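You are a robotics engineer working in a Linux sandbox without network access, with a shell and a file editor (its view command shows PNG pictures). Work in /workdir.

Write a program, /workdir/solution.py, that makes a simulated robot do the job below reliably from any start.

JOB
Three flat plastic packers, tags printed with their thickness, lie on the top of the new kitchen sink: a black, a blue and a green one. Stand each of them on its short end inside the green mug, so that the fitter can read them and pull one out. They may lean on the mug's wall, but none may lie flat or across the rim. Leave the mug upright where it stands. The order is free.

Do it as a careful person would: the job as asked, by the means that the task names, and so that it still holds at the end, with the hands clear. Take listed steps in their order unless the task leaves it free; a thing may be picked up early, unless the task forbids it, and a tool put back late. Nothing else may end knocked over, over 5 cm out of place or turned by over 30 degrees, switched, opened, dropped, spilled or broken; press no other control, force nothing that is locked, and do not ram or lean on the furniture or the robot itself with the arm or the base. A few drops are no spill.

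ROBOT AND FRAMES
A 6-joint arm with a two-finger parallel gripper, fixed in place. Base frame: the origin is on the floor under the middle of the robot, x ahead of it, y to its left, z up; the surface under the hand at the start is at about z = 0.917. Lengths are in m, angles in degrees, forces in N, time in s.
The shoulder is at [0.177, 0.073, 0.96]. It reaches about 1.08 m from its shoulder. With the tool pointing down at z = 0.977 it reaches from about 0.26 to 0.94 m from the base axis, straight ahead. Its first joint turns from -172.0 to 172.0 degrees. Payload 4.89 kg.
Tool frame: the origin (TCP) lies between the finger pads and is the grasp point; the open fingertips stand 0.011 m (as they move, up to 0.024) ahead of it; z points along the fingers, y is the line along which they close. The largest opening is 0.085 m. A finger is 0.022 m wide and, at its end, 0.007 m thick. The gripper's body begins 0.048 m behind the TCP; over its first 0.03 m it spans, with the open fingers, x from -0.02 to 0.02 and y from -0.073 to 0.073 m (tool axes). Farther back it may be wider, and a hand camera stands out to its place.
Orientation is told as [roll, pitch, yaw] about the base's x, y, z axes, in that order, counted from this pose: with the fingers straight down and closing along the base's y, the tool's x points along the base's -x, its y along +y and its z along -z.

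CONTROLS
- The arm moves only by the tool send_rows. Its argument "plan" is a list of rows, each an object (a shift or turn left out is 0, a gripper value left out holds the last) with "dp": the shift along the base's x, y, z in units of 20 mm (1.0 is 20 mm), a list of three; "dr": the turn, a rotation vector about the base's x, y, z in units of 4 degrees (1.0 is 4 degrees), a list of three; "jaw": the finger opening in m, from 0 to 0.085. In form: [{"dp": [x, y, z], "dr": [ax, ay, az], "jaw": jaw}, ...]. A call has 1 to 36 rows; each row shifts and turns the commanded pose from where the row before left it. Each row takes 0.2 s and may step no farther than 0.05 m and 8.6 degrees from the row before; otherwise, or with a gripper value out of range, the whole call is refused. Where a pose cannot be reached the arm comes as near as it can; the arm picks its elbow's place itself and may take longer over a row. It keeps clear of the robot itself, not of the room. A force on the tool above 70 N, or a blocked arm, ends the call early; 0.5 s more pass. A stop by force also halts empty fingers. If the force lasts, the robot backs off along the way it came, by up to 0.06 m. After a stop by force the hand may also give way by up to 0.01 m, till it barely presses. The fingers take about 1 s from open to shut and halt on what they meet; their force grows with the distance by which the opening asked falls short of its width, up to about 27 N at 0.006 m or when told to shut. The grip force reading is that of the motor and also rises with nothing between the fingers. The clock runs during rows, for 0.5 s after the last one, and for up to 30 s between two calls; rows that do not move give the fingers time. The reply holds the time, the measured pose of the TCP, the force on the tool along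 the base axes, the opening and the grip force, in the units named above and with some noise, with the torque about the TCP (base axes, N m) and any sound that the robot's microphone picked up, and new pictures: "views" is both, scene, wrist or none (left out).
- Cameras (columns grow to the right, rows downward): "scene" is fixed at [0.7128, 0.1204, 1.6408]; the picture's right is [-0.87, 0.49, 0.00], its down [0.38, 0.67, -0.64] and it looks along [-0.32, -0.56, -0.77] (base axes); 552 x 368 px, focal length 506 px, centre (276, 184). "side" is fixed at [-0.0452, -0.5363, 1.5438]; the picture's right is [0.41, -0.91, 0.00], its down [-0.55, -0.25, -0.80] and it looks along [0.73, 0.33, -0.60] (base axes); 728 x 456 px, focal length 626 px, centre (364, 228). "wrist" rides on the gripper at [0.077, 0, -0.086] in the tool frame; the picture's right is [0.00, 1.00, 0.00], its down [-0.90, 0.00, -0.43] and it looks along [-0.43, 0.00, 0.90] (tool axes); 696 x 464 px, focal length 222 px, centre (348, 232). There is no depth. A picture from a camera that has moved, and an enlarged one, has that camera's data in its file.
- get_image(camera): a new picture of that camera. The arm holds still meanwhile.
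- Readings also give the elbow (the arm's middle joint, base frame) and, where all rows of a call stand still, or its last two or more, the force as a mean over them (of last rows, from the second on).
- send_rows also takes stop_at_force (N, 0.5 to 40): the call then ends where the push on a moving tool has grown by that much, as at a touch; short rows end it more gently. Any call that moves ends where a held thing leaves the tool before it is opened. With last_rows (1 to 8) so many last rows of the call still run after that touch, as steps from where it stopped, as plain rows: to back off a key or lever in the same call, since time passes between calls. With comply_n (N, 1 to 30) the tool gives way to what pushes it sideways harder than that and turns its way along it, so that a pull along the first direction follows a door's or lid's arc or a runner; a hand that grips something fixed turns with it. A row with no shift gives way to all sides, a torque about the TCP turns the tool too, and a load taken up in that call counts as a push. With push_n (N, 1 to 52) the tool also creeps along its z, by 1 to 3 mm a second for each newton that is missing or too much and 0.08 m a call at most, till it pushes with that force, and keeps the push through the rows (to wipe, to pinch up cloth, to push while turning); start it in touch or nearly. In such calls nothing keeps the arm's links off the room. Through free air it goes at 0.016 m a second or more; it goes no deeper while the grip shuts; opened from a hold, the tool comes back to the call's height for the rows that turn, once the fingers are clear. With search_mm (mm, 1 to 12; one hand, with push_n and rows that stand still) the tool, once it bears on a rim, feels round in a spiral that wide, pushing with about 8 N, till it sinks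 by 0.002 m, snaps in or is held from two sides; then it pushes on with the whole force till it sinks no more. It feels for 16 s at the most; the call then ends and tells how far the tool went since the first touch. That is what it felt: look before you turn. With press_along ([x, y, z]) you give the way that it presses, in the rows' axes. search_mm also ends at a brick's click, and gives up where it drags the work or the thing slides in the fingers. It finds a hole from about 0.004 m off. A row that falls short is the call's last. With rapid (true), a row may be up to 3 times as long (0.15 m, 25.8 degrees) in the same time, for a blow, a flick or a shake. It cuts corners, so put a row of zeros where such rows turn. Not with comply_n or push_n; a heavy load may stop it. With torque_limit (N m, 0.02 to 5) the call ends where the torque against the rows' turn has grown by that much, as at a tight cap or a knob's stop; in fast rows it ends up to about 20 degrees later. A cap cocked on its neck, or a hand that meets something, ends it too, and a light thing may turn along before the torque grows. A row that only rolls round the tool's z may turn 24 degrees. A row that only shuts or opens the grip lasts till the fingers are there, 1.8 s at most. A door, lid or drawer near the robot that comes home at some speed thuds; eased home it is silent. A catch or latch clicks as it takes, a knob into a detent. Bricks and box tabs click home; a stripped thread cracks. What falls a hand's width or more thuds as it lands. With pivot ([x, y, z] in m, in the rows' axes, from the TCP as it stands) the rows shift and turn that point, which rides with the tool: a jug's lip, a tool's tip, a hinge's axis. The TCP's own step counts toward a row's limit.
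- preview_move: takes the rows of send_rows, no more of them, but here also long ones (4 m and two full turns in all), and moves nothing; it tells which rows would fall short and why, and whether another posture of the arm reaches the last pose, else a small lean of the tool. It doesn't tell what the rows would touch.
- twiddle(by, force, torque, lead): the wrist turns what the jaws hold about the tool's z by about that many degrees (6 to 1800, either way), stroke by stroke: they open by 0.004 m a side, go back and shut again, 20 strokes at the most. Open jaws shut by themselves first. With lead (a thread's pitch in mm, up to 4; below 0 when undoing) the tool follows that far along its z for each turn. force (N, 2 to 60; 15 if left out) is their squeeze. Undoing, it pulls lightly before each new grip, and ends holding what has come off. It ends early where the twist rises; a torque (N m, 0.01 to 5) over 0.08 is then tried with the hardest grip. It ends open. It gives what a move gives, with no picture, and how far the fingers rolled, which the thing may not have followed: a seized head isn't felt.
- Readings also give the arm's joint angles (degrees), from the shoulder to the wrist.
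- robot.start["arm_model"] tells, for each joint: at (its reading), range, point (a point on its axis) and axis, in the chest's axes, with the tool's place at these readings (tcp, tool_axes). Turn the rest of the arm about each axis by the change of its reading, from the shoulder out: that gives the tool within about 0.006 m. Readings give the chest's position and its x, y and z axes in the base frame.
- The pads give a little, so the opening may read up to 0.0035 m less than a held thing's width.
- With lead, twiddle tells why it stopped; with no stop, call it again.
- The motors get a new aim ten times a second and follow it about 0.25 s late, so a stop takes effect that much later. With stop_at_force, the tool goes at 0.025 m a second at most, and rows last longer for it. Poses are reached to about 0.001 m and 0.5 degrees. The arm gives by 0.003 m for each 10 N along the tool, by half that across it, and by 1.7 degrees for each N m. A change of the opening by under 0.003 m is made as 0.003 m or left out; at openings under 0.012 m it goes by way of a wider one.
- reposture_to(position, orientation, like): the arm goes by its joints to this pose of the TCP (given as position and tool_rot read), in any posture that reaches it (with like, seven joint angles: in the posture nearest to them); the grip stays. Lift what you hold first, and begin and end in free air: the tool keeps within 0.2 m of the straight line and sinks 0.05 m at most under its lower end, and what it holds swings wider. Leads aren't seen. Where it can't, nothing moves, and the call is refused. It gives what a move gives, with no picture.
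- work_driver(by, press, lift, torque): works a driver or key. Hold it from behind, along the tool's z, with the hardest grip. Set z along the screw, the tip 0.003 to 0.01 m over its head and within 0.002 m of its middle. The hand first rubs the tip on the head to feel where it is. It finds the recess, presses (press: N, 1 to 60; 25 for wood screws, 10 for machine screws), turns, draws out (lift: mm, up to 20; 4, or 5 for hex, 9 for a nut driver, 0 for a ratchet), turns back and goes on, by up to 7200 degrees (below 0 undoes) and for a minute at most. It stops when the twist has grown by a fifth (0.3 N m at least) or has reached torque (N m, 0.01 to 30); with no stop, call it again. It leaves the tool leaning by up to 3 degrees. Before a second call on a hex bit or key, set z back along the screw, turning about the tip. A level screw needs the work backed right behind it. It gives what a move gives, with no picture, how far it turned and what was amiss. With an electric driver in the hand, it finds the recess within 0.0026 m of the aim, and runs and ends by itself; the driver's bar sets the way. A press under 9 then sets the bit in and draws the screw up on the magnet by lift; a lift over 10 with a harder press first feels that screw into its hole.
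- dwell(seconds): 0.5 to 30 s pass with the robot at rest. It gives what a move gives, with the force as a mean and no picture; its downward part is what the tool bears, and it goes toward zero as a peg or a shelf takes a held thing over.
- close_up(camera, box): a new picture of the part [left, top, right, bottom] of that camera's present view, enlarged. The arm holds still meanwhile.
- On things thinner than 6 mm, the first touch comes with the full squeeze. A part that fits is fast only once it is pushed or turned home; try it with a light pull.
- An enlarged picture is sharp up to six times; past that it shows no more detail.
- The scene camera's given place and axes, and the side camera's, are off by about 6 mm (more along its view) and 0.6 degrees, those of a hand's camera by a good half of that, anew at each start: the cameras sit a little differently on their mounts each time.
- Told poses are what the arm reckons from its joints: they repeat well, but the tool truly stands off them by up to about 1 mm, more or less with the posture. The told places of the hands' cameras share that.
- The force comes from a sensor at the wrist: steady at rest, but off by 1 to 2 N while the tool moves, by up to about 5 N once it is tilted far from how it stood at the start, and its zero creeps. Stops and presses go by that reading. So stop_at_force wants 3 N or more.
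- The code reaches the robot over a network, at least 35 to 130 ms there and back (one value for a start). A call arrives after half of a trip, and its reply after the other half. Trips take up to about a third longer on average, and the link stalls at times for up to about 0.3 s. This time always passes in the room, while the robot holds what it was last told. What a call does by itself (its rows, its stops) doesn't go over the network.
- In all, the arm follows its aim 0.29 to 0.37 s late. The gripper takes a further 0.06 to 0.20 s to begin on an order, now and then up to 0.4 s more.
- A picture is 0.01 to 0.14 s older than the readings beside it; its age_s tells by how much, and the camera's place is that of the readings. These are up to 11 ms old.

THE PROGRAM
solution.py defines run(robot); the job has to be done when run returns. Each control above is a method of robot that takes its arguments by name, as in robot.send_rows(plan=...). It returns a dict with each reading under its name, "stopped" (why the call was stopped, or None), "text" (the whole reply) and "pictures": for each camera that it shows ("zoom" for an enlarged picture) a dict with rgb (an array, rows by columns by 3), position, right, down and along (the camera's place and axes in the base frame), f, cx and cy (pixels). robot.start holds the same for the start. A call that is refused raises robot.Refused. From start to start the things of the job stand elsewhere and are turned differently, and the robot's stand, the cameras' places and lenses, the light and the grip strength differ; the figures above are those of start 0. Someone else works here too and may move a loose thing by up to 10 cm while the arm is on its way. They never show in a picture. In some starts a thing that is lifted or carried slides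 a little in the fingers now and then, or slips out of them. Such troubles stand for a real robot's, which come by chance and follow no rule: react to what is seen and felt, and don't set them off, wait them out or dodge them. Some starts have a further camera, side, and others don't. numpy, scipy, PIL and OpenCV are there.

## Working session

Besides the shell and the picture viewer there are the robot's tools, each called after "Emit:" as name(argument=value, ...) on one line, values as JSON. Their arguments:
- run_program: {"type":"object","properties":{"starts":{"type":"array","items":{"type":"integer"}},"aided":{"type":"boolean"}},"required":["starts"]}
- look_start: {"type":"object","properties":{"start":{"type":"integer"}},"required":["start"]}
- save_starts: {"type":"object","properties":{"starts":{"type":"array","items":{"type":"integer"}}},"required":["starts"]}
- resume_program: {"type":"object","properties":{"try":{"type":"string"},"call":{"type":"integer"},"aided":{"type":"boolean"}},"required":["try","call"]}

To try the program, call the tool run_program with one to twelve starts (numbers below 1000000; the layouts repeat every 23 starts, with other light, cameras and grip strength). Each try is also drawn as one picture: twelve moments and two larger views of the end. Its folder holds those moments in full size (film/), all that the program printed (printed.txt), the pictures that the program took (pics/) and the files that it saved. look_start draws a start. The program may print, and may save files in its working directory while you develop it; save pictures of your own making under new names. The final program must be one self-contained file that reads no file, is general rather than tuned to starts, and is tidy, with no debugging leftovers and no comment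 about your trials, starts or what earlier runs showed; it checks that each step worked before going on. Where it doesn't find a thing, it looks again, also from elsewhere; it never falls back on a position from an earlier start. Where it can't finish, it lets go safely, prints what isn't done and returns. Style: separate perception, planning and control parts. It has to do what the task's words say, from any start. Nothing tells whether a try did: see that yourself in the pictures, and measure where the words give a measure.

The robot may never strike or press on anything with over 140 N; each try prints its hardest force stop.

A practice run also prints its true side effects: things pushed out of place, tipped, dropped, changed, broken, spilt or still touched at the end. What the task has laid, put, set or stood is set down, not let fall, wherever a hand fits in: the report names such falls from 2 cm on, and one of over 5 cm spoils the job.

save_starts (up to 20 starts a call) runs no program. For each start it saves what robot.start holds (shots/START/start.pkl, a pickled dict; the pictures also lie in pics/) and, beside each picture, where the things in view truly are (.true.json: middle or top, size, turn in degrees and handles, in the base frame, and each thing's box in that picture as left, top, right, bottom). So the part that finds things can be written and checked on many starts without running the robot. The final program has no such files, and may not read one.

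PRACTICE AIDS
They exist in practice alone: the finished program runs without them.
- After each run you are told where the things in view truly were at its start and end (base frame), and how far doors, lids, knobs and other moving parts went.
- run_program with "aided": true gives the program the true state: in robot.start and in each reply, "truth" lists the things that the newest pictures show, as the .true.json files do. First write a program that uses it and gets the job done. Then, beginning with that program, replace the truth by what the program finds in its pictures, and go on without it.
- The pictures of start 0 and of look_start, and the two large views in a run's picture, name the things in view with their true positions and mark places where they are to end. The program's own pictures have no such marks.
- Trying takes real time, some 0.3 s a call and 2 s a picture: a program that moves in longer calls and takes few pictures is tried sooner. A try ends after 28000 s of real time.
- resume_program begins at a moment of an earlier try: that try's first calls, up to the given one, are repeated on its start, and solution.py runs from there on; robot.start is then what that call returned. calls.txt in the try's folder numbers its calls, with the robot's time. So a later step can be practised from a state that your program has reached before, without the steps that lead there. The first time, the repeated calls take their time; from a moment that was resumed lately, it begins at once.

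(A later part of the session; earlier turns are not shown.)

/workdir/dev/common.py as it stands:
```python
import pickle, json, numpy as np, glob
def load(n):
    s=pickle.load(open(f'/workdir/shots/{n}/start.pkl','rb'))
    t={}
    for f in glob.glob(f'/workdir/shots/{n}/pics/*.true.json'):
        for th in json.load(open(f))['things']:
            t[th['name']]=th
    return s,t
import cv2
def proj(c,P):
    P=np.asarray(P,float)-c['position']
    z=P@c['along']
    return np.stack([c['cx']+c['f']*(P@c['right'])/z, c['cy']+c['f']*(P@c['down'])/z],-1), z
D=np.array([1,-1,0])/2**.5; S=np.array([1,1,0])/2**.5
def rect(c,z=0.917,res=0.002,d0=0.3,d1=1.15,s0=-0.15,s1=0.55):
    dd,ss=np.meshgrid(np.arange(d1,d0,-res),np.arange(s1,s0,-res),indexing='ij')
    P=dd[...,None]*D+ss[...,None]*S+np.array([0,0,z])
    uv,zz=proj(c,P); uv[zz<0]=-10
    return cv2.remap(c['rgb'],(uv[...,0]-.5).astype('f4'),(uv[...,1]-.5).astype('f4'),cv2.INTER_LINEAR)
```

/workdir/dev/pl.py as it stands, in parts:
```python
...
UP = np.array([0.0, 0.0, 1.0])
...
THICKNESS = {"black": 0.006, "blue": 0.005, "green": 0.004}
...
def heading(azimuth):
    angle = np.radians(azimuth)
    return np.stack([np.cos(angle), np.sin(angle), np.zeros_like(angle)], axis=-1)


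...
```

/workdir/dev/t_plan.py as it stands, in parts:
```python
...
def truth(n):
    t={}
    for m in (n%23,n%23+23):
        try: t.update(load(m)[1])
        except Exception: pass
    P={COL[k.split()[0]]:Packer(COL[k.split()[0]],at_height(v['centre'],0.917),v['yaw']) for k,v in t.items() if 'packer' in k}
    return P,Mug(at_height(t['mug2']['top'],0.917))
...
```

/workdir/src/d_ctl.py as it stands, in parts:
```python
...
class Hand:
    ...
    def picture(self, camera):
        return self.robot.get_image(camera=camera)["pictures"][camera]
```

```bash
cd /workdir; cat > dev/logs.py <<'E'
import pickle,glob,numpy as np,cv2
def log(run): return pickle.load(open(f'/workdir/runs/{run}/log.pkl','rb'))
def pic(e): return list(e[2]['pictures'].values())[0]
def sheet(ims,cols,W=600,out='/workdir/dev/m.png',labels=None):
    H=W*2//3; ims=[cv2.resize(i,(W,H),interpolation=cv2.INTER_AREA if i.shape[1]>W else cv2.INTER_CUBIC) for i in ims]
    for i,l in zip(ims,labels or []): cv2.putText(i,str(l),(4,14),0,0.5,(255,255,0))
    ims+=[ims[0]*0]*(-len(ims)%cols)
    cv2.imwrite(out,np.vstack([np.hstack(ims[i:i+cols]) for i in range(0,len(ims),cols)])[...,::-1])
E
cd dev; python3 -c "
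from logs import *
ims=[];lb=[]
for run,tags in [('005_start6',['hover green','near green']),('005_start9',['hover green','near green']),('005_start8',['entry green']),('005_start11',['entry green'])]:
    L=log(run)
    for t in tags:
        e=[e for e in L if e[0]==t][-1]; ims.append(pic(e)['rgb']); lb.append(run+t)
sheet(ims,3,620,labels=lb)
"; grep -E '^(survey|hover)' ../runs/005_start{6,8,9,11}/printed.txt | sed -E 's/.*start([0-9]+).printed.txt:([a-z ]+).*four., (\[[^]]*\]).*/\1 \2 \3/'
```

```text
6 survey  [0.408, -0.337, 0.919]
6 survey  [0.408, -0.337, 0.919]
6 survey  [0.408, -0.337, 0.919]
6 hover green  [0.434, -0.384, 0.919]
6 hover green  [0.434, -0.384, 0.919]
8 survey  [0.479, -0.25, 0.919]
8 survey  [0.479, -0.25, 0.919]
8 survey  [0.479, -0.25, 0.919]
8 hover green  [0.508, -0.345, 0.919]
8 hover green  [0.508, -0.345, 0.919]
9 survey  [0.497, -0.409, 0.919]
9 survey  [0.497, -0.409, 0.919]
9 survey  [0.497, -0.409, 0.919]
9 hover green  [0.474, -0.367, 0.919]
9 hover green  [0.474, -0.367, 0.919]
11 survey  [0.385, -0.282, 0.919]
11 survey  [0.385, -0.282, 0.919]
11 survey  [0.385, -0.282, 0.919]
11 hover green  [0.396, -0.214, 0.919]
11 hover green  [0.396, -0.214, 0.919]
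```

View /workdir/dev/m.png

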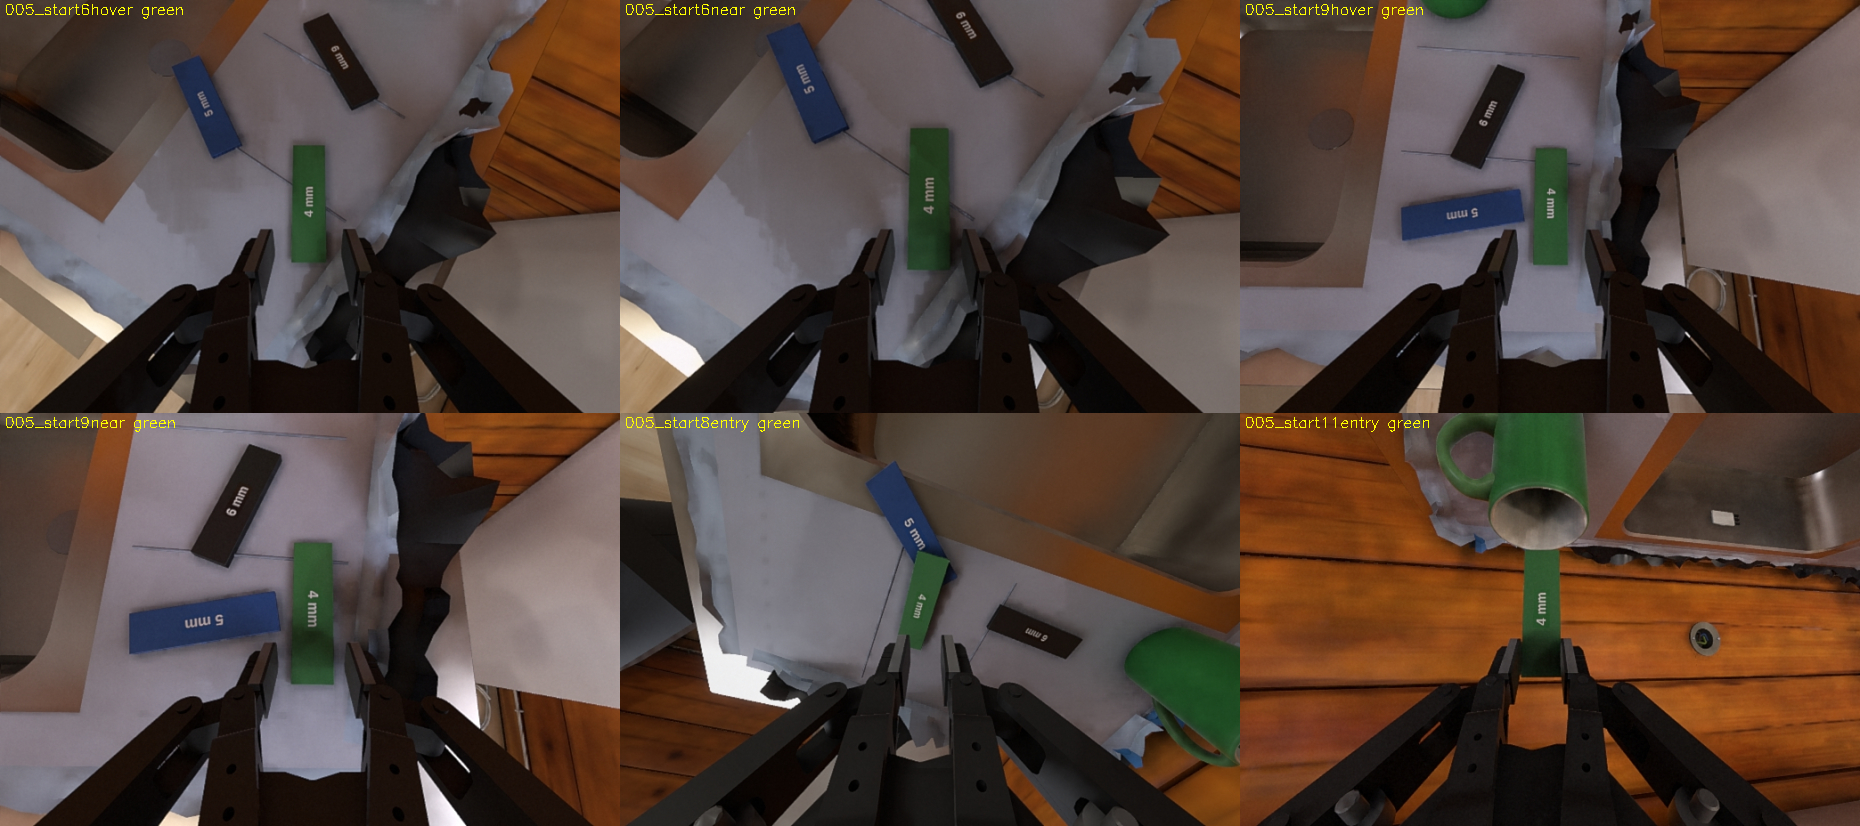

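```bash
cd /workdir/dev; cat > t_col.py <<'E'
from t_plan import *
from common import proj
from logs import *
rows={c:[] for c in THICKNESS}
def samp(c,P):
    uv,z=proj(c,P); h,w=c['rgb'].shape[:2]
    if (uv<2).any() or (uv[:,0]>w-3).any() or (uv[:,1]>h-3).any() or (z<0).any(): return None
    return np.median(c['rgb'][uv[:,1].astype(int),uv[:,0].astype(int)],0)
def add(c,P):
    for col,p in P.items():
        u,v=heading(p.azimuth),heading(p.azimuth+90)
        a=samp(c,np.array([p.centre+0.005*UP+x*u+y*v for x in (-.035,-.03,-.025,.025,.03,.035) for y in (-.004,0,.004)]))
        b=samp(c,np.array([p.centre+x*u+y*v for x in (-.04,-.02,0,.02,.04) for y in (-.03,.03)]))
        if a is not None and b is not None: rows[col].append(np.r_[a,b])
for n in range(40):
    s,_=load(n); P,m=truth(n); add(s['pictures']['scene'],P)
for d in glob.glob('../runs/005*'):
    n=int(d.split('start')[1]); P,m=truth(n)
    for e in log(d.split('/')[-1]):
        if e[0]=='survey': add(pic(e),P)
np.set_printoptions(precision=2,suppress=True,linewidth=150)
for c,r in rows.items():
    r=np.array(r); R,G,B=r[:,:3].T; pc=[0,3,10,50,90,97,100]
    print(c,len(r),'median',np.median(r,0))
    print('  green',np.percentile((G-np.maximum(R,B))/(G+12),pc),'blue',np.percentile((B-np.maximum(R,G))/(B+12),pc))
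    print('  V',np.percentile(r[:,:3].max(1),pc),'ringV',np.percentile(r[:,3:].max(1),pc),'ratio',np.percentile(r[:,:3].max(1)/r[:,3:].max(1),pc))
from common import rect
ims=[]
for n in (2,3,6,9,10,13):
    L=[e for e in log(f'005_start{n}') if e[0]=='survey']
    ims.append(np.vstack([rect(pic(e),res=0.0025,d0=0.3,d1=1.05,s0=-0.2,s1=0.45) for e in L]))
cv2.imwrite('m.png',np.hstack(ims)[...,::-1])
E
python3 t_col.py
```

```text
black 76 median [ 28.75  21.5   19.5  104.25  96.   102.25]
  green [-0.44 -0.4  -0.35 -0.18 -0.08 -0.05 -0.05] blue [-0.88 -0.71 -0.65 -0.25 -0.08  0.02  0.11]
  V [ 19.    20.    22.75  28.75  51.5   92.62 131.  ] ringV [ 50.    82.5   89.75 106.   155.25 177.88 196.5 ] ratio [0.17 0.19 0.21 0.27 0.34 0.81 2.62]
blue 76 median [ 37.   54.5  95.  117.5 110.5 119. ]
  green [-0.81 -0.79 -0.71 -0.61 -0.5  -0.18 -0.06] blue [-0.01  0.13  0.33  0.38  0.42  0.44  0.45]
  V [ 56.    66.12  75.    95.   119.   134.38 158.  ] ringV [ 77.    92.    99.5  121.75 150.25 177.12 198.5 ] ratio [0.57 0.67 0.69 0.75 0.86 0.96 1.2 ]
green 76 median [ 51.    86.25  51.   123.   118.5  127.75]
  green [-0.26 -0.09  0.25  0.35  0.39  0.4   0.41] blue [-0.77 -0.72 -0.7  -0.58 -0.36  0.01  0.08]
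  V [ 62.5   66.62  72.25  87.   116.   132.   152.  ] ringV [ 75.    82.38 105.75 130.   161.25 188.12 211.5 ] ratio [0.53 0.56 0.58 0.64 0.93 1.22 1.28]
```

View /workdir/dev/m.png

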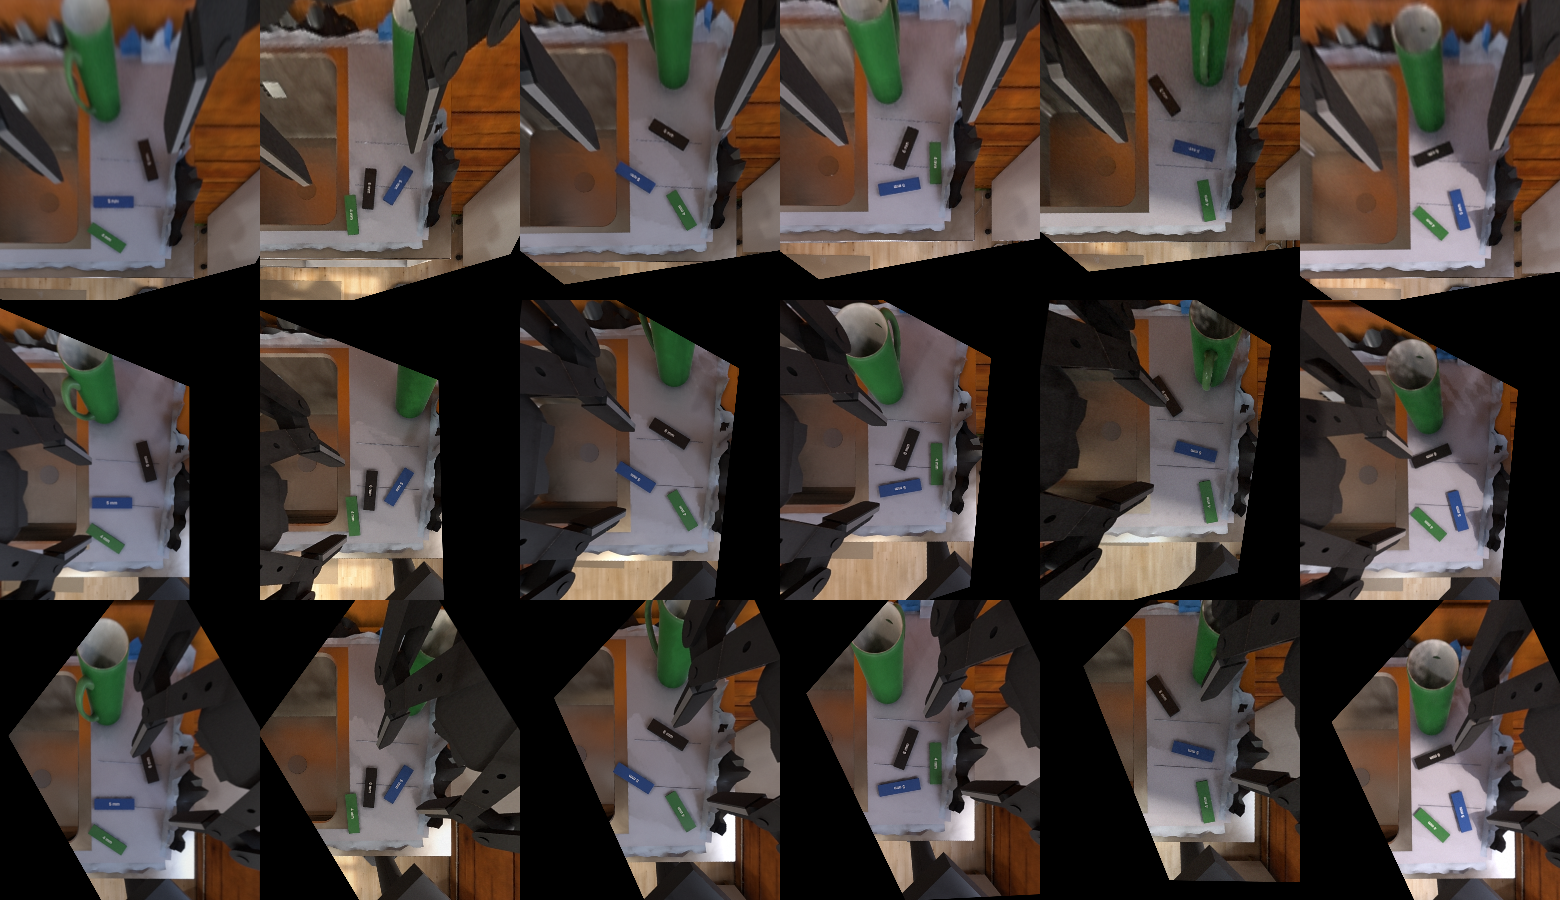

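```bash
cd /workdir; ls; ls src dev runs; cat src/a_head.py
```

```text
dev
pics
runs
shots
solution.py
src
start0
dev:
aided_job.py
build.sh
common.py
lib0.py
logs.py
m.png
m_scene0.png
m_scene1.png
m_side0.png
m_side1.png
m_wrist0.png
m_wrist1.png
mont.py
pl.py
r.png
t2.py
t_col.py
t_plan.py
z.png

runs:
003_start0
004_start0
005_start10
005_start11
005_start12
005_start13
005_start14
005_start2
005_start3
005_start4
005_start6
005_start7
005_start8
005_start9

src:
a_head.py
c_plan.py
d_ctl.py
"""Stand three flat packers on their short ends inside the green mug.

Each packer is pinched across its width close to one end, with the hand tilted.
Pitching the hand the other way hangs the packer foot down. It is lowered until
it touches the mug's floor and left leaning on the far side, print to the front.

Parts: shared geometry, perception, planning, control, and the job itself.
Lengths are in metres and angles in degrees, in the robot's base frame.
"""
from dataclasses import dataclass, field, replace

import cv2
import numpy as np
from scipy import ndimage
from scipy.optimize import least_squares
from scipy.spatial.transform import Rotation

# =============================================================================
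# Shared geometry
# =============================================================================

UP = np.array([0.0, 0.0, 1.0])
TOOL_DOWN = np.diag([-1.0, 1.0, -1.0])

WORKTOP = 0.917         # nominal height; refined by sight and by touch
HEADROOM = 0.45         # free height over the worktop below the wall cabinets
CABINET_RANGE = 0.57    # the cabinets are at least this far from the base axis

LENGTH, WIDTH = 0.100, 0.028
THICKNESS = {"black": 0.006, "blue": 0.005, "green": 0.004}

MUG_HEIGHT, MUG_FLOOR = 0.095, 0.007
MUG_OUTER, MUG_INNER, MUG_HANDLE = 0.039, 0.035, 0.078

FINGER_WIDTH, FINGER_THICKNESS = 0.022, 0.007


def unit(vector):
    return vector / np.linalg.norm(vector, axis=-1, keepdims=True)


def heading(azimuth):
    angle = np.radians(azimuth)
    return np.stack([np.cos(angle), np.sin(angle), np.zeros_like(angle)], axis=-1)


def azimuth_of(vector):
    return float(np.degrees(np.arctan2(vector[1], vector[0])))


def wrap(angle, period=360.0):
    return (angle + period / 2) % period - period / 2


def level_distance(a, b=(0.0, 0.0)):
    return np.linalg.norm(np.asarray(a)[..., :2] - np.asarray(b)[..., :2], axis=-1)


def at_height(point, z):
    return np.array([point[0], point[1], z])


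def tool_axes(azimuth, tilt):
    """Axes of a tool whose jaws close level and whose camera side faces `azimuth`.

    At tilt 0 the fingers point down; a positive tilt swings them toward the camera side.
    """
    sin, cos = np.sin(np.radians(tilt)), np.cos(np.radians(tilt))
    x, z = cos * heading(azimuth) + sin * UP, sin * heading(azimuth) - cos * UP
    return np.column_stack([x, np.cross(z, x), z])


def read_frame(reply):
    """Position and axes of the tool in a reply of the robot."""
    turn = Rotation.from_euler("xyz", reply["tool_rot"], degrees=True).as_matrix()
    return np.array(reply["position"], float), turn @ TOOL_DOWN


def fingertip_edge(opening):
    """Tool-frame middle between the fingertip edges that face away from the camera."""
    link, splay = 0.0575, 0.037
    ahead = 0.011 - np.sqrt(link ** 2 - splay ** 2)
    ahead += np.sqrt(link ** 2 - (splay - (0.085 - opening) / 2) ** 2)
    return np.array([-FINGER_WIDTH / 2, 0.0, ahead])


@dataclass(frozen=True)
class Pose:
    """A tool pose; the azimuth is not wrapped, so that it tells which way to turn."""
    position: np.ndarray
    azimuth: float
    tilt: float

    @classmethod
    def placing(cls, tool_point, target, azimuth, tilt):
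        """The pose that puts a point of the tool frame on `target`."""
        return cls(target - tool_axes(azimuth, tilt) @ tool_point, azimuth, tilt)

    @classmethod
    def read(cls, reply):
        position, axes = read_frame(reply)
        facing = unit(np.cross(axes[:, 1], -UP))
        tilt = np.degrees(np.arctan2(axes[:, 2] @ facing, -axes[2, 2]))
        return cls(position, azimuth_of(facing), float(tilt))

    @property
    def axes(self):
        return tool_axes(self.azimuth, self.tilt)

    def to_base(self, tool_points):
        return self.position + tool_points @ self.axes.T

    def shifted(self, shift):
        return replace(self, position=self.position + shift)


@dataclass
class Packer:
    """A packer that lies flat; `centre` is the middle of its underside."""
    colour: str
    centre: np.ndarray
    azimuth: float

    def corners(self):
        return slab_corners(self.centre, heading(self.azimuth), UP, THICKNESS[self.colour])

    def gap_to(self, points):
        """Level distance of points from the packer's outline."""
        offset = points - self.centre
        along = np.abs(offset @ heading(self.azimuth)) - LENGTH / 2
        across = np.abs(offset @ heading(self.azimuth + 90)) - WIDTH / 2
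        return np.hypot(np.maximum(along, 0), np.maximum(across, 0))


@dataclass
class Hold:
    """A packer in the hand, in the tool frame.

    `foot` is the middle of the underside's free edge. `angle` lies between the
    fingers and the packer's length, counted toward the camera.
    """
    colour: str
    foot: np.ndarray
    angle: float

    @property
    def along(self):
        return np.array([np.sin(np.radians(self.angle)), 0.0, np.cos(np.radians(self.angle))])

    @property
    def face(self):
        return np.array([self.along[2], 0.0, -self.along[0]])

    @property
    def centre(self):
        return self.foot - self.along * LENGTH / 2

    def corners(self):
        return slab_corners(self.centre, self.along, self.face, THICKNESS[self.colour])


@dataclass
class Mug:
    """The upright mug: the middle of its base, and the azimuths where its handle may be."""
    base: np.ndarray
    handle: np.ndarray = field(default_factory=lambda: np.arange(0.0, 360.0, 10.0))

    @property
    def mouth(self):
        return self.base + MUG_HEIGHT * UP


def slab_corners(centre, along, face, thickness):
    """Corners of a packer: four round the underside, then four round the printed face."""
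    signs = np.array([[1, 1], [-1, 1], [-1, -1], [1, -1]])
    under = centre + signs @ np.array([along * LENGTH / 2, np.cross(face, along) * WIDTH / 2])
    return np.vstack([under, under + face * thickness])
```

```bash
cd /workdir; cat src/c_plan.py src/d_ctl.py
```

```text
# =============================================================================
# Planning
# =============================================================================

GRASP_TILT = 35.0       # of the hand at the pick; the packer then lies 55 degrees off the fingers
GRASP_INSET = 0.010     # from the packer's end to the fingertip edges
APPROACH_OPENING = 0.042
RELEASE_OPENING = 0.035
HOVER = 0.035           # of the fingertips over the worktop before a pick
CARRY = 0.025           # of a carried packer over the worktop
ENTRY = 0.020           # of a packer's foot over the mug's rim
JOINT_MARGIN = 2.5

# Balls (x, y, z, radius) in the tool frame that cover fingers, gripper, camera and wrist.
HAND_BALLS = np.array(
    [[0, side * y, z, radius] for side in (-1, 1) for y, z, radius in
     [(0.025, 0.010, 0.013), (0.032, -0.015, 0.018), (0.045, -0.045, 0.024)]]
    + [[0, 0, -0.075, 0.040], [0, 0, -0.115, 0.045], [0, 0, -0.165, 0.048],
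       [-0.050, 0, -0.105, 0.030], [0.085, 0, -0.100, 0.030]])
FINGER_BALLS = [0, 3]
WRIST_BEHIND_TCP, LINK_RADIUS = 0.242, 0.065


class ArmModel:
    """Forward and inverse kinematics from the joint axes that the robot tells."""

    def __init__(self, start):
        model = start["arm_model"]
        chest, origin = np.array(start["chest axes"]).T, np.array(start["chest position"])
        self.limits = np.array(model["range"], float)
        self.moving = self.limits[:, 1] > self.limits[:, 0]
        self.limits = self.limits[self.moving]
        self.rest = np.array(model["at"], float)[self.moving]
        self.points = np.array(model["point"])[self.moving] @ chest.T + origin
        self.axes = unit(np.array(model["axis"])[self.moving] @ chest.T)
        self.cross = np.array([np.cross(np.eye(3), axis) for axis in self.axes])
        self.tcp, self.tool = read_frame(start)

    def joints_of(self, reply):
        return np.array(reply["joint angles"], float)[self.moving]

    def forward(self, joints):
        """The tool's position and axes, and each joint's point and axis."""
        turn, shift, points, axes = np.eye(3), np.zeros(3), [], []
        for point, axis, cross, angle in zip(self.points, self.axes, self.cross,
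                                             np.radians(joints - self.rest)):
            points.append(turn @ point + shift)
            axes.append(turn @ axis)
            turn = turn @ (np.eye(3) + np.sin(angle) * cross + (1 - np.cos(angle)) * cross @ cross)
            shift = points[-1] - turn @ point
        return turn @ self.tcp + shift, turn @ self.tool, np.array(points), np.array(axes)

    def inverse(self, pose, joints):
        """Joints near the given ones that reach the pose within their limits, or None."""
        wanted = pose.axes
        for _ in range(12):
            position, tool, points, axes = self.forward(joints)
            error = np.append(pose.position - position, np.cross(tool.T, wanted.T).sum(0) / 2)
            if np.abs(error).max() < 5e-4:
                inside = np.minimum(joints - self.limits[:, 0], self.limits[:, 1] - joints)
                regular = 20 < joints[2] and 25 < joints[4] < 155
                return joints if regular and inside.min() > JOINT_MARGIN else None
            jacobian = np.vstack([np.cross(axes, position - points).T, axes.T])
            step = np.degrees(np.linalg.lstsq(jacobian, error, rcond=None)[0])
            joints = joints + step / max(1.0, np.abs(step).max() / 20)
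        return None

    def balls(self, joints):
        """Centres and radii of balls that cover the hand and the arm beyond the elbow."""
        position, tool, points, _ = self.forward(joints)
        chain = [points[2], points[3], points[4], position - WRIST_BEHIND_TCP * tool[:, 2]]
        links = np.vstack([np.linspace(a, b, count + 1)[1:]
                           for a, b, count in zip(chain, chain[1:], (6, 2, 2))])
        return (np.vstack([position + HAND_BALLS[:, :3] @ tool.T, links]),
                np.append(HAND_BALLS[:, 3], np.full(len(links), LINK_RADIUS)))


def corner_distance(a, b):
    """Signed distance from the region where both a and b are negative."""
    return np.hypot(np.maximum(a, 0), np.maximum(b, 0)) + np.minimum(np.maximum(a, b), 0)


@dataclass
class Room:
    """What the arm has to keep clear of. The wall stands somewhere beyond `depth`."""
    worktop: float
    depth: float
    mug: Mug = None

    def gap_to_mug(self, centres, radii):
        if self.mug is None:
            return np.inf
        above = centres[:, 2] - self.worktop - MUG_HEIGHT
        body = corner_distance(level_distance(centres, self.mug.base) - MUG_OUTER,
                               above - (LENGTH + MUG_FLOOR - MUG_HEIGHT))
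        bows = self.mug.base + (MUG_OUTER + MUG_HANDLE) / 2 * heading(self.mug.handle)
        aside = level_distance(centres[:, None], bows).min(1) - (MUG_HANDLE - MUG_OUTER) / 2
        handle = corner_distance(aside, above + 0.005)
        return (np.minimum(body, handle) - radii).min()

    def gap_to_furniture(self, centres, radii):
        out = level_distance(centres)
        cabinet = corner_distance(CABINET_RANGE - out, self.worktop + HEADROOM - centres[:, 2])
        worktop = centres[:, 2] - self.worktop
        worktop[FINGER_BALLS] = np.inf
        return (np.minimum(np.minimum(cabinet, worktop), self.depth - out) - radii).min()


def glide(start, goal, pivot=np.zeros(3), step=0.025, turn=6.5):
    """Evenly spaced poses after `start` up to `goal`; the tool point `pivot` goes straight."""
    first, last = start.to_base(pivot), goal.to_base(pivot)
    swing = np.array([goal.azimuth - start.azimuth, goal.tilt - start.tilt])
    count = int(np.ceil(max(np.linalg.norm(last - first) / step, np.linalg.norm(swing) / turn, 1)))
    return [Pose.placing(pivot, first + (last - first) * part,
                         start.azimuth + swing[0] * part, start.tilt + swing[1] * part)
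            for part in np.arange(1, count + 1) / count]


def through(start, *stops):
    path = []
    for stop in stops:
        leg = glide(path[-1] if path else start, stop)
        if not path or len(leg) > 1 or np.linalg.norm(stop.position - path[-1].position) > 1e-4:
            path += leg
    return path


def windings(azimuth, near):
    """The two unwrapped values of an azimuth that lie nearest to another."""
    short = wrap(azimuth - near)
    return near + short, near + short - np.copysign(360.0, short)


@dataclass
class Route:
    path: list
    joints: np.ndarray      # at the end
    gap: float              # least clearance on the way

    @property
    def cost(self):
        return len(self.path) / 40 + 40 * max(0.0, 0.025 - self.gap)


@dataclass
class Grasp:
    pose: Pose              # with the open fingertips on the worktop
    route: Route            # to the hover above it
    cost: float


@dataclass
class Slot:
    """Where a packer's back stands in the mug, along the line from the mug's axis to the far wall."""
    foot: float
    lean: float


class Planner:
    def __init__(self, model, room):
        self.model, self.room = model, room

    def check(self, path, joints, hold=None, into_mug=False):
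        """The path as a route, or None if it is out of reach or comes too near something."""
        gaps = [self.gap(joints, hold, into_mug)]
        for pose in path:
            joints = self.model.inverse(pose, joints)
            if joints is None:
                return None
            gaps.append(self.gap(joints, hold, into_mug))
            if gaps[-1] < min(0.002, gaps[-2] - 0.001):
                return None
        leaving = int(np.argmax(np.diff(gaps + [-1.0]) < 0))
        return Route(path, joints, min(gaps[leaving:])) if gaps[-1] > 0.002 else None

    def gap(self, joints, hold, into_mug):
        centres, radii = self.model.balls(joints)
        gap = self.room.gap_to_furniture(centres, radii)
        if into_mug:
            return gap
        if hold is not None:
            position, tool = self.model.forward(joints)[:2]
            corners = hold.corners()
            outline = np.linspace(corners[[0, 3]], corners[[1, 2]], 5).reshape(-1, 3)
            centres = np.vstack([centres, position + outline @ tool.T])
            radii = np.append(radii, np.zeros(len(outline)))
        return min(gap, self.room.gap_to_mug(centres, radii))

    def best(self, paths, joints, hold=None):
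        """The cheapest of the paths that can be taken; they are tried until one is ample."""
        routes = []
        for path in paths:
            route = self.check(path, joints, hold)
            if route is not None:
                routes.append(route)
                if route.gap > (0.012 if hold is None else 0.006):
                    break
        return min(routes, key=lambda route: route.cost, default=None)

    def travel(self, start, joints, goal):
        """A route for the empty hand: straight, else over the mug, else by way of the robot."""
        low, high = self.room.worktop + 0.07, self.room.worktop + 0.145

        def moved(pose, height, reach=np.inf):
            scale = min(1.0, reach / level_distance(pose.position))
            return replace(pose, position=at_height(pose.position * scale, height))

        def paths(end):
            z0, z1 = start.position[2], end.position[2]
            if min(z0, z1) >= low or (abs(end.azimuth - start.azimuth) < 15 and
                                      level_distance(start.position, end.position) < 0.03):
                yield through(start, end)
            for height in (low, high):
                yield through(start, moved(start, max(z0, height)), moved(end, max(z1, height)), end)
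            for reach in (0.55, 0.45):
                for height in (low, high):
                    h0, h1 = max(z0, height), max(z1, height)
                    yield through(start, moved(start, h0), moved(start, h0, reach),
                                  moved(end, h1, reach), moved(end, h1), end)

        for azimuth in windings(goal.azimuth, start.azimuth):
            end = replace(goal, azimuth=azimuth)
            if self.wrist_allows(start, joints, end):
                route = self.best(paths(end), joints)
                if route is not None:
                    return route
        return None

    def wrist_allows(self, start, joints, end):
        """A quick test that the last joint does not clearly run out of turn."""
        sweep = wrap(azimuth_of(end.position) - azimuth_of(start.position))
        return abs(joints[-1] + sweep - (end.azimuth - start.azimuth)) < 215

    def look(self, start, joints, target, sides, tilt, height, ahead=0.03):
        """A route to a view of `target` from the first of the camera sides that works.

        Sides count from the robot's side. The tool stays `ahead` short of the target.
        """
        for side in sides:
            azimuth = azimuth_of(target) + 180 + side
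            for back in (0.0, 0.04, 0.08, 0.12, 0.18):
                spot = target - ahead * heading(azimuth) - back * heading(azimuth_of(target))
                goal = Pose(at_height(spot, self.room.worktop + height), azimuth, tilt)
                route = self.travel(start, joints, goal)
                if route is not None:
                    return route
        return None

    def grasps(self, start, joints, packer, others):
        """Ways to pinch the packer at either of its ends, the best first."""
        found = []
        for end in (0, 180):
            for tilt, skew in ((GRASP_TILT, 0), (GRASP_TILT, 5), (GRASP_TILT, -5), (GRASP_TILT, 9),
                               (GRASP_TILT, -9), (GRASP_TILT - 10, 0), (GRASP_TILT + 10, 0)):
                pose = grasp_pose(packer, packer.azimuth + end, tilt, skew)
                route = self.travel(start, joints, pose.shifted(HOVER * UP))
                if route is None:
                    continue
                pose = replace(pose, azimuth=route.path[-1].azimuth)
                descent = self.check(glide(route.path[-1], pose, step=0.012), route.joints)
                if descent is None:
                    continue
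                cost = route.cost + descent.cost + abs(skew) / 6 + abs(tilt - GRASP_TILT) / 8
                cost += 600 * max(0.0, 0.006 - finger_room(pose, others))
                found.append(Grasp(pose, route, cost))
                break
        return sorted(found, key=lambda grasp: grasp.cost)

    def carry(self, start, joints, hold, middle):
        """A route that hangs the packer foot down, low over `middle`, and brings it over the mug."""
        mug, top = self.room.mug, self.room.worktop

        def low(pose):
            return pose.shifted(max(0.0, top + CARRY - pose.to_base(hold.corners())[:, 2].min()) * UP)

        def paths(azimuth):
            goal = entry_pose(hold, mug, azimuth, 0.0)
            before = mug.base + (MUG_HANDLE + 0.03) * unit(at_height(middle - mug.base, 0))
            for back in (0.0, 0.04, 0.08, 0.13):
                spot = at_height(middle - back * heading(azimuth_of(mug.base)), top + CARRY)
                over = Pose.placing(hold.centre, spot, start.azimuth, min(start.tilt, 0.0))
                turned = Pose.placing(hold.centre, spot, azimuth, over.tilt)
                hung = Pose.placing(hold.centre, spot, azimuth, goal.tilt)
                near = goal.shifted(at_height(before - mug.base, 0))
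                for rise in (0.0, 0.04, 0.09):
                    path = [start]
                    for stop in (start, over, turned):
                        path += glide(path[-1], low(stop).shifted(rise * UP), hold.centre)
                    path += glide(path[-1], low(hung), hold.centre)
                    path = [low(pose) for pose in path[1:]]
                    yield path + through(path[-1], near, goal)

        for side in (0, -20, 20, -40, 40):
            facing = azimuth_of(mug.base) + 180 + side
            for azimuth in windings(facing, start.azimuth):
                if self.wrist_allows(start, joints, Pose(mug.base, azimuth, 0.0)):
                    route = self.best(paths(azimuth), joints, hold)
                    if route is not None:
                        return route
        return None


def grasp_pose(packer, toward, tilt, skew=0.0):
    """The open fingertips astride one end of a packer whose free end lies `toward`."""
    spot = packer.centre - (LENGTH / 2 - GRASP_INSET) * heading(toward)
    return Pose.placing(fingertip_edge(APPROACH_OPENING), spot, toward + skew, tilt)


def finger_room(pose, others):
    """Least distance between other packers and the spots where the fingertips come down."""
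    edge = pose.to_base(fingertip_edge(APPROACH_OPENING))
    spots = np.array([edge + along * heading(pose.azimuth) + side * across * heading(pose.azimuth + 90)
                      for along in (-0.004, 0.008) for side in (-1, 1)
                      for across in (WIDTH / 2, APPROACH_OPENING / 2 + FINGER_THICKNESS)])
    return min((other.gap_to(spots).min() for other in others), default=1.0)


def entry_pose(hold, mug, azimuth, offset):
    """The packer hanging plumb over the mug, `offset` beyond its axis."""
    spot = mug.mouth + ENTRY * UP - offset * heading(azimuth)
    return Pose.placing(hold.foot, spot, azimuth, -hold.angle)


def insertion(hold, mug, azimuth, slot, heights):
    """Poses with the packer's foot at the given heights over the mug's floor, on its way to a slot."""
    depth = MUG_HEIGHT - MUG_FLOOR
    poses = []
    for height in heights:
        beyond = slot.foot + np.clip(height, 0, depth) * np.tan(np.radians(slot.lean))
        lean = slot.lean * np.clip((depth + ENTRY - height) / 0.05, 0, 1)
        spot = mug.base + (MUG_FLOOR + height) * UP - beyond * heading(azimuth)
        poses.append(Pose.placing(hold.foot, spot, azimuth, lean - hold.angle))
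    return poses


# =============================================================================
# Control
# =============================================================================

ROW_SHIFT, ROW_TURN, MAX_ROWS = 0.020, 4.0, 36
TOUCH_FORCE = 4.0
GIVE = 0.00022          # of the tilted tool along the vertical, per newton


class Hand:
    """Moves the tool and keeps the latest readings."""

    def __init__(self, robot, model):
        self.robot, self.model, self.reply = robot, model, robot.start

    @property
    def pose(self):
        return Pose.read(self.reply)

    @property
    def joints(self):
        return self.model.joints_of(self.reply)

    @property
    def opening(self):
        return self.reply["gripper_width"]

    @property
    def holding(self):
        return abs(self.opening - WIDTH) < 0.004 and self.reply["grasp_force"] > 8

    def follow(self, path, opening=None, guard=None):
        """Go through the poses. Tells whether the last one was reached without a stop."""
        options = {} if guard is None else {"stop_at_force": guard}
        for first in range(0, len(path), MAX_ROWS - 1):
            leg = path[first:first + MAX_ROWS - 1]
            self.reply = self.robot.send_rows(plan=self.rows(leg, opening), **options)
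            if self.reply["stopped"] or not self.is_at(leg[-1]):
                return False
        return True

    def rows(self, path, opening):
        position, axes = read_frame(self.reply)
        rows = []
        for pose in path + path[-1:]:
            turn = Rotation.from_matrix(pose.axes @ axes.T).as_rotvec(degrees=True)
            rows.append({"dp": ((pose.position - position) / ROW_SHIFT).tolist(),
                         "dr": (turn / ROW_TURN).tolist()})
            position, axes = pose.position, pose.axes
        if opening is not None:
            rows[0]["jaw"] = opening
        return rows

    def is_at(self, pose):
        position, axes = read_frame(self.reply)
        turn = Rotation.from_matrix(pose.axes @ axes.T).magnitude()
        return np.linalg.norm(pose.position - position) < 0.004 and turn < np.radians(2.5)

    def move(self, goal, step=0.015, **options):
        """A short straight move."""
        start = self.pose
        goal = replace(goal, azimuth=start.azimuth + wrap(goal.azimuth - start.azimuth))
        return self.follow(glide(start, goal, step=step, turn=250 * step), **options)

    def set_jaws(self, opening):
        self.reply = self.robot.send_rows(plan=[{"jaw": opening}])

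    def rest(self):
        """Stand still for a moment; gives the mean force on the tool."""
        self.reply = self.robot.dwell(seconds=0.5)
        return np.array(self.reply["contact_force"])

    def picture(self, camera):
        return self.robot.get_image(camera=camera)["pictures"][camera]
```

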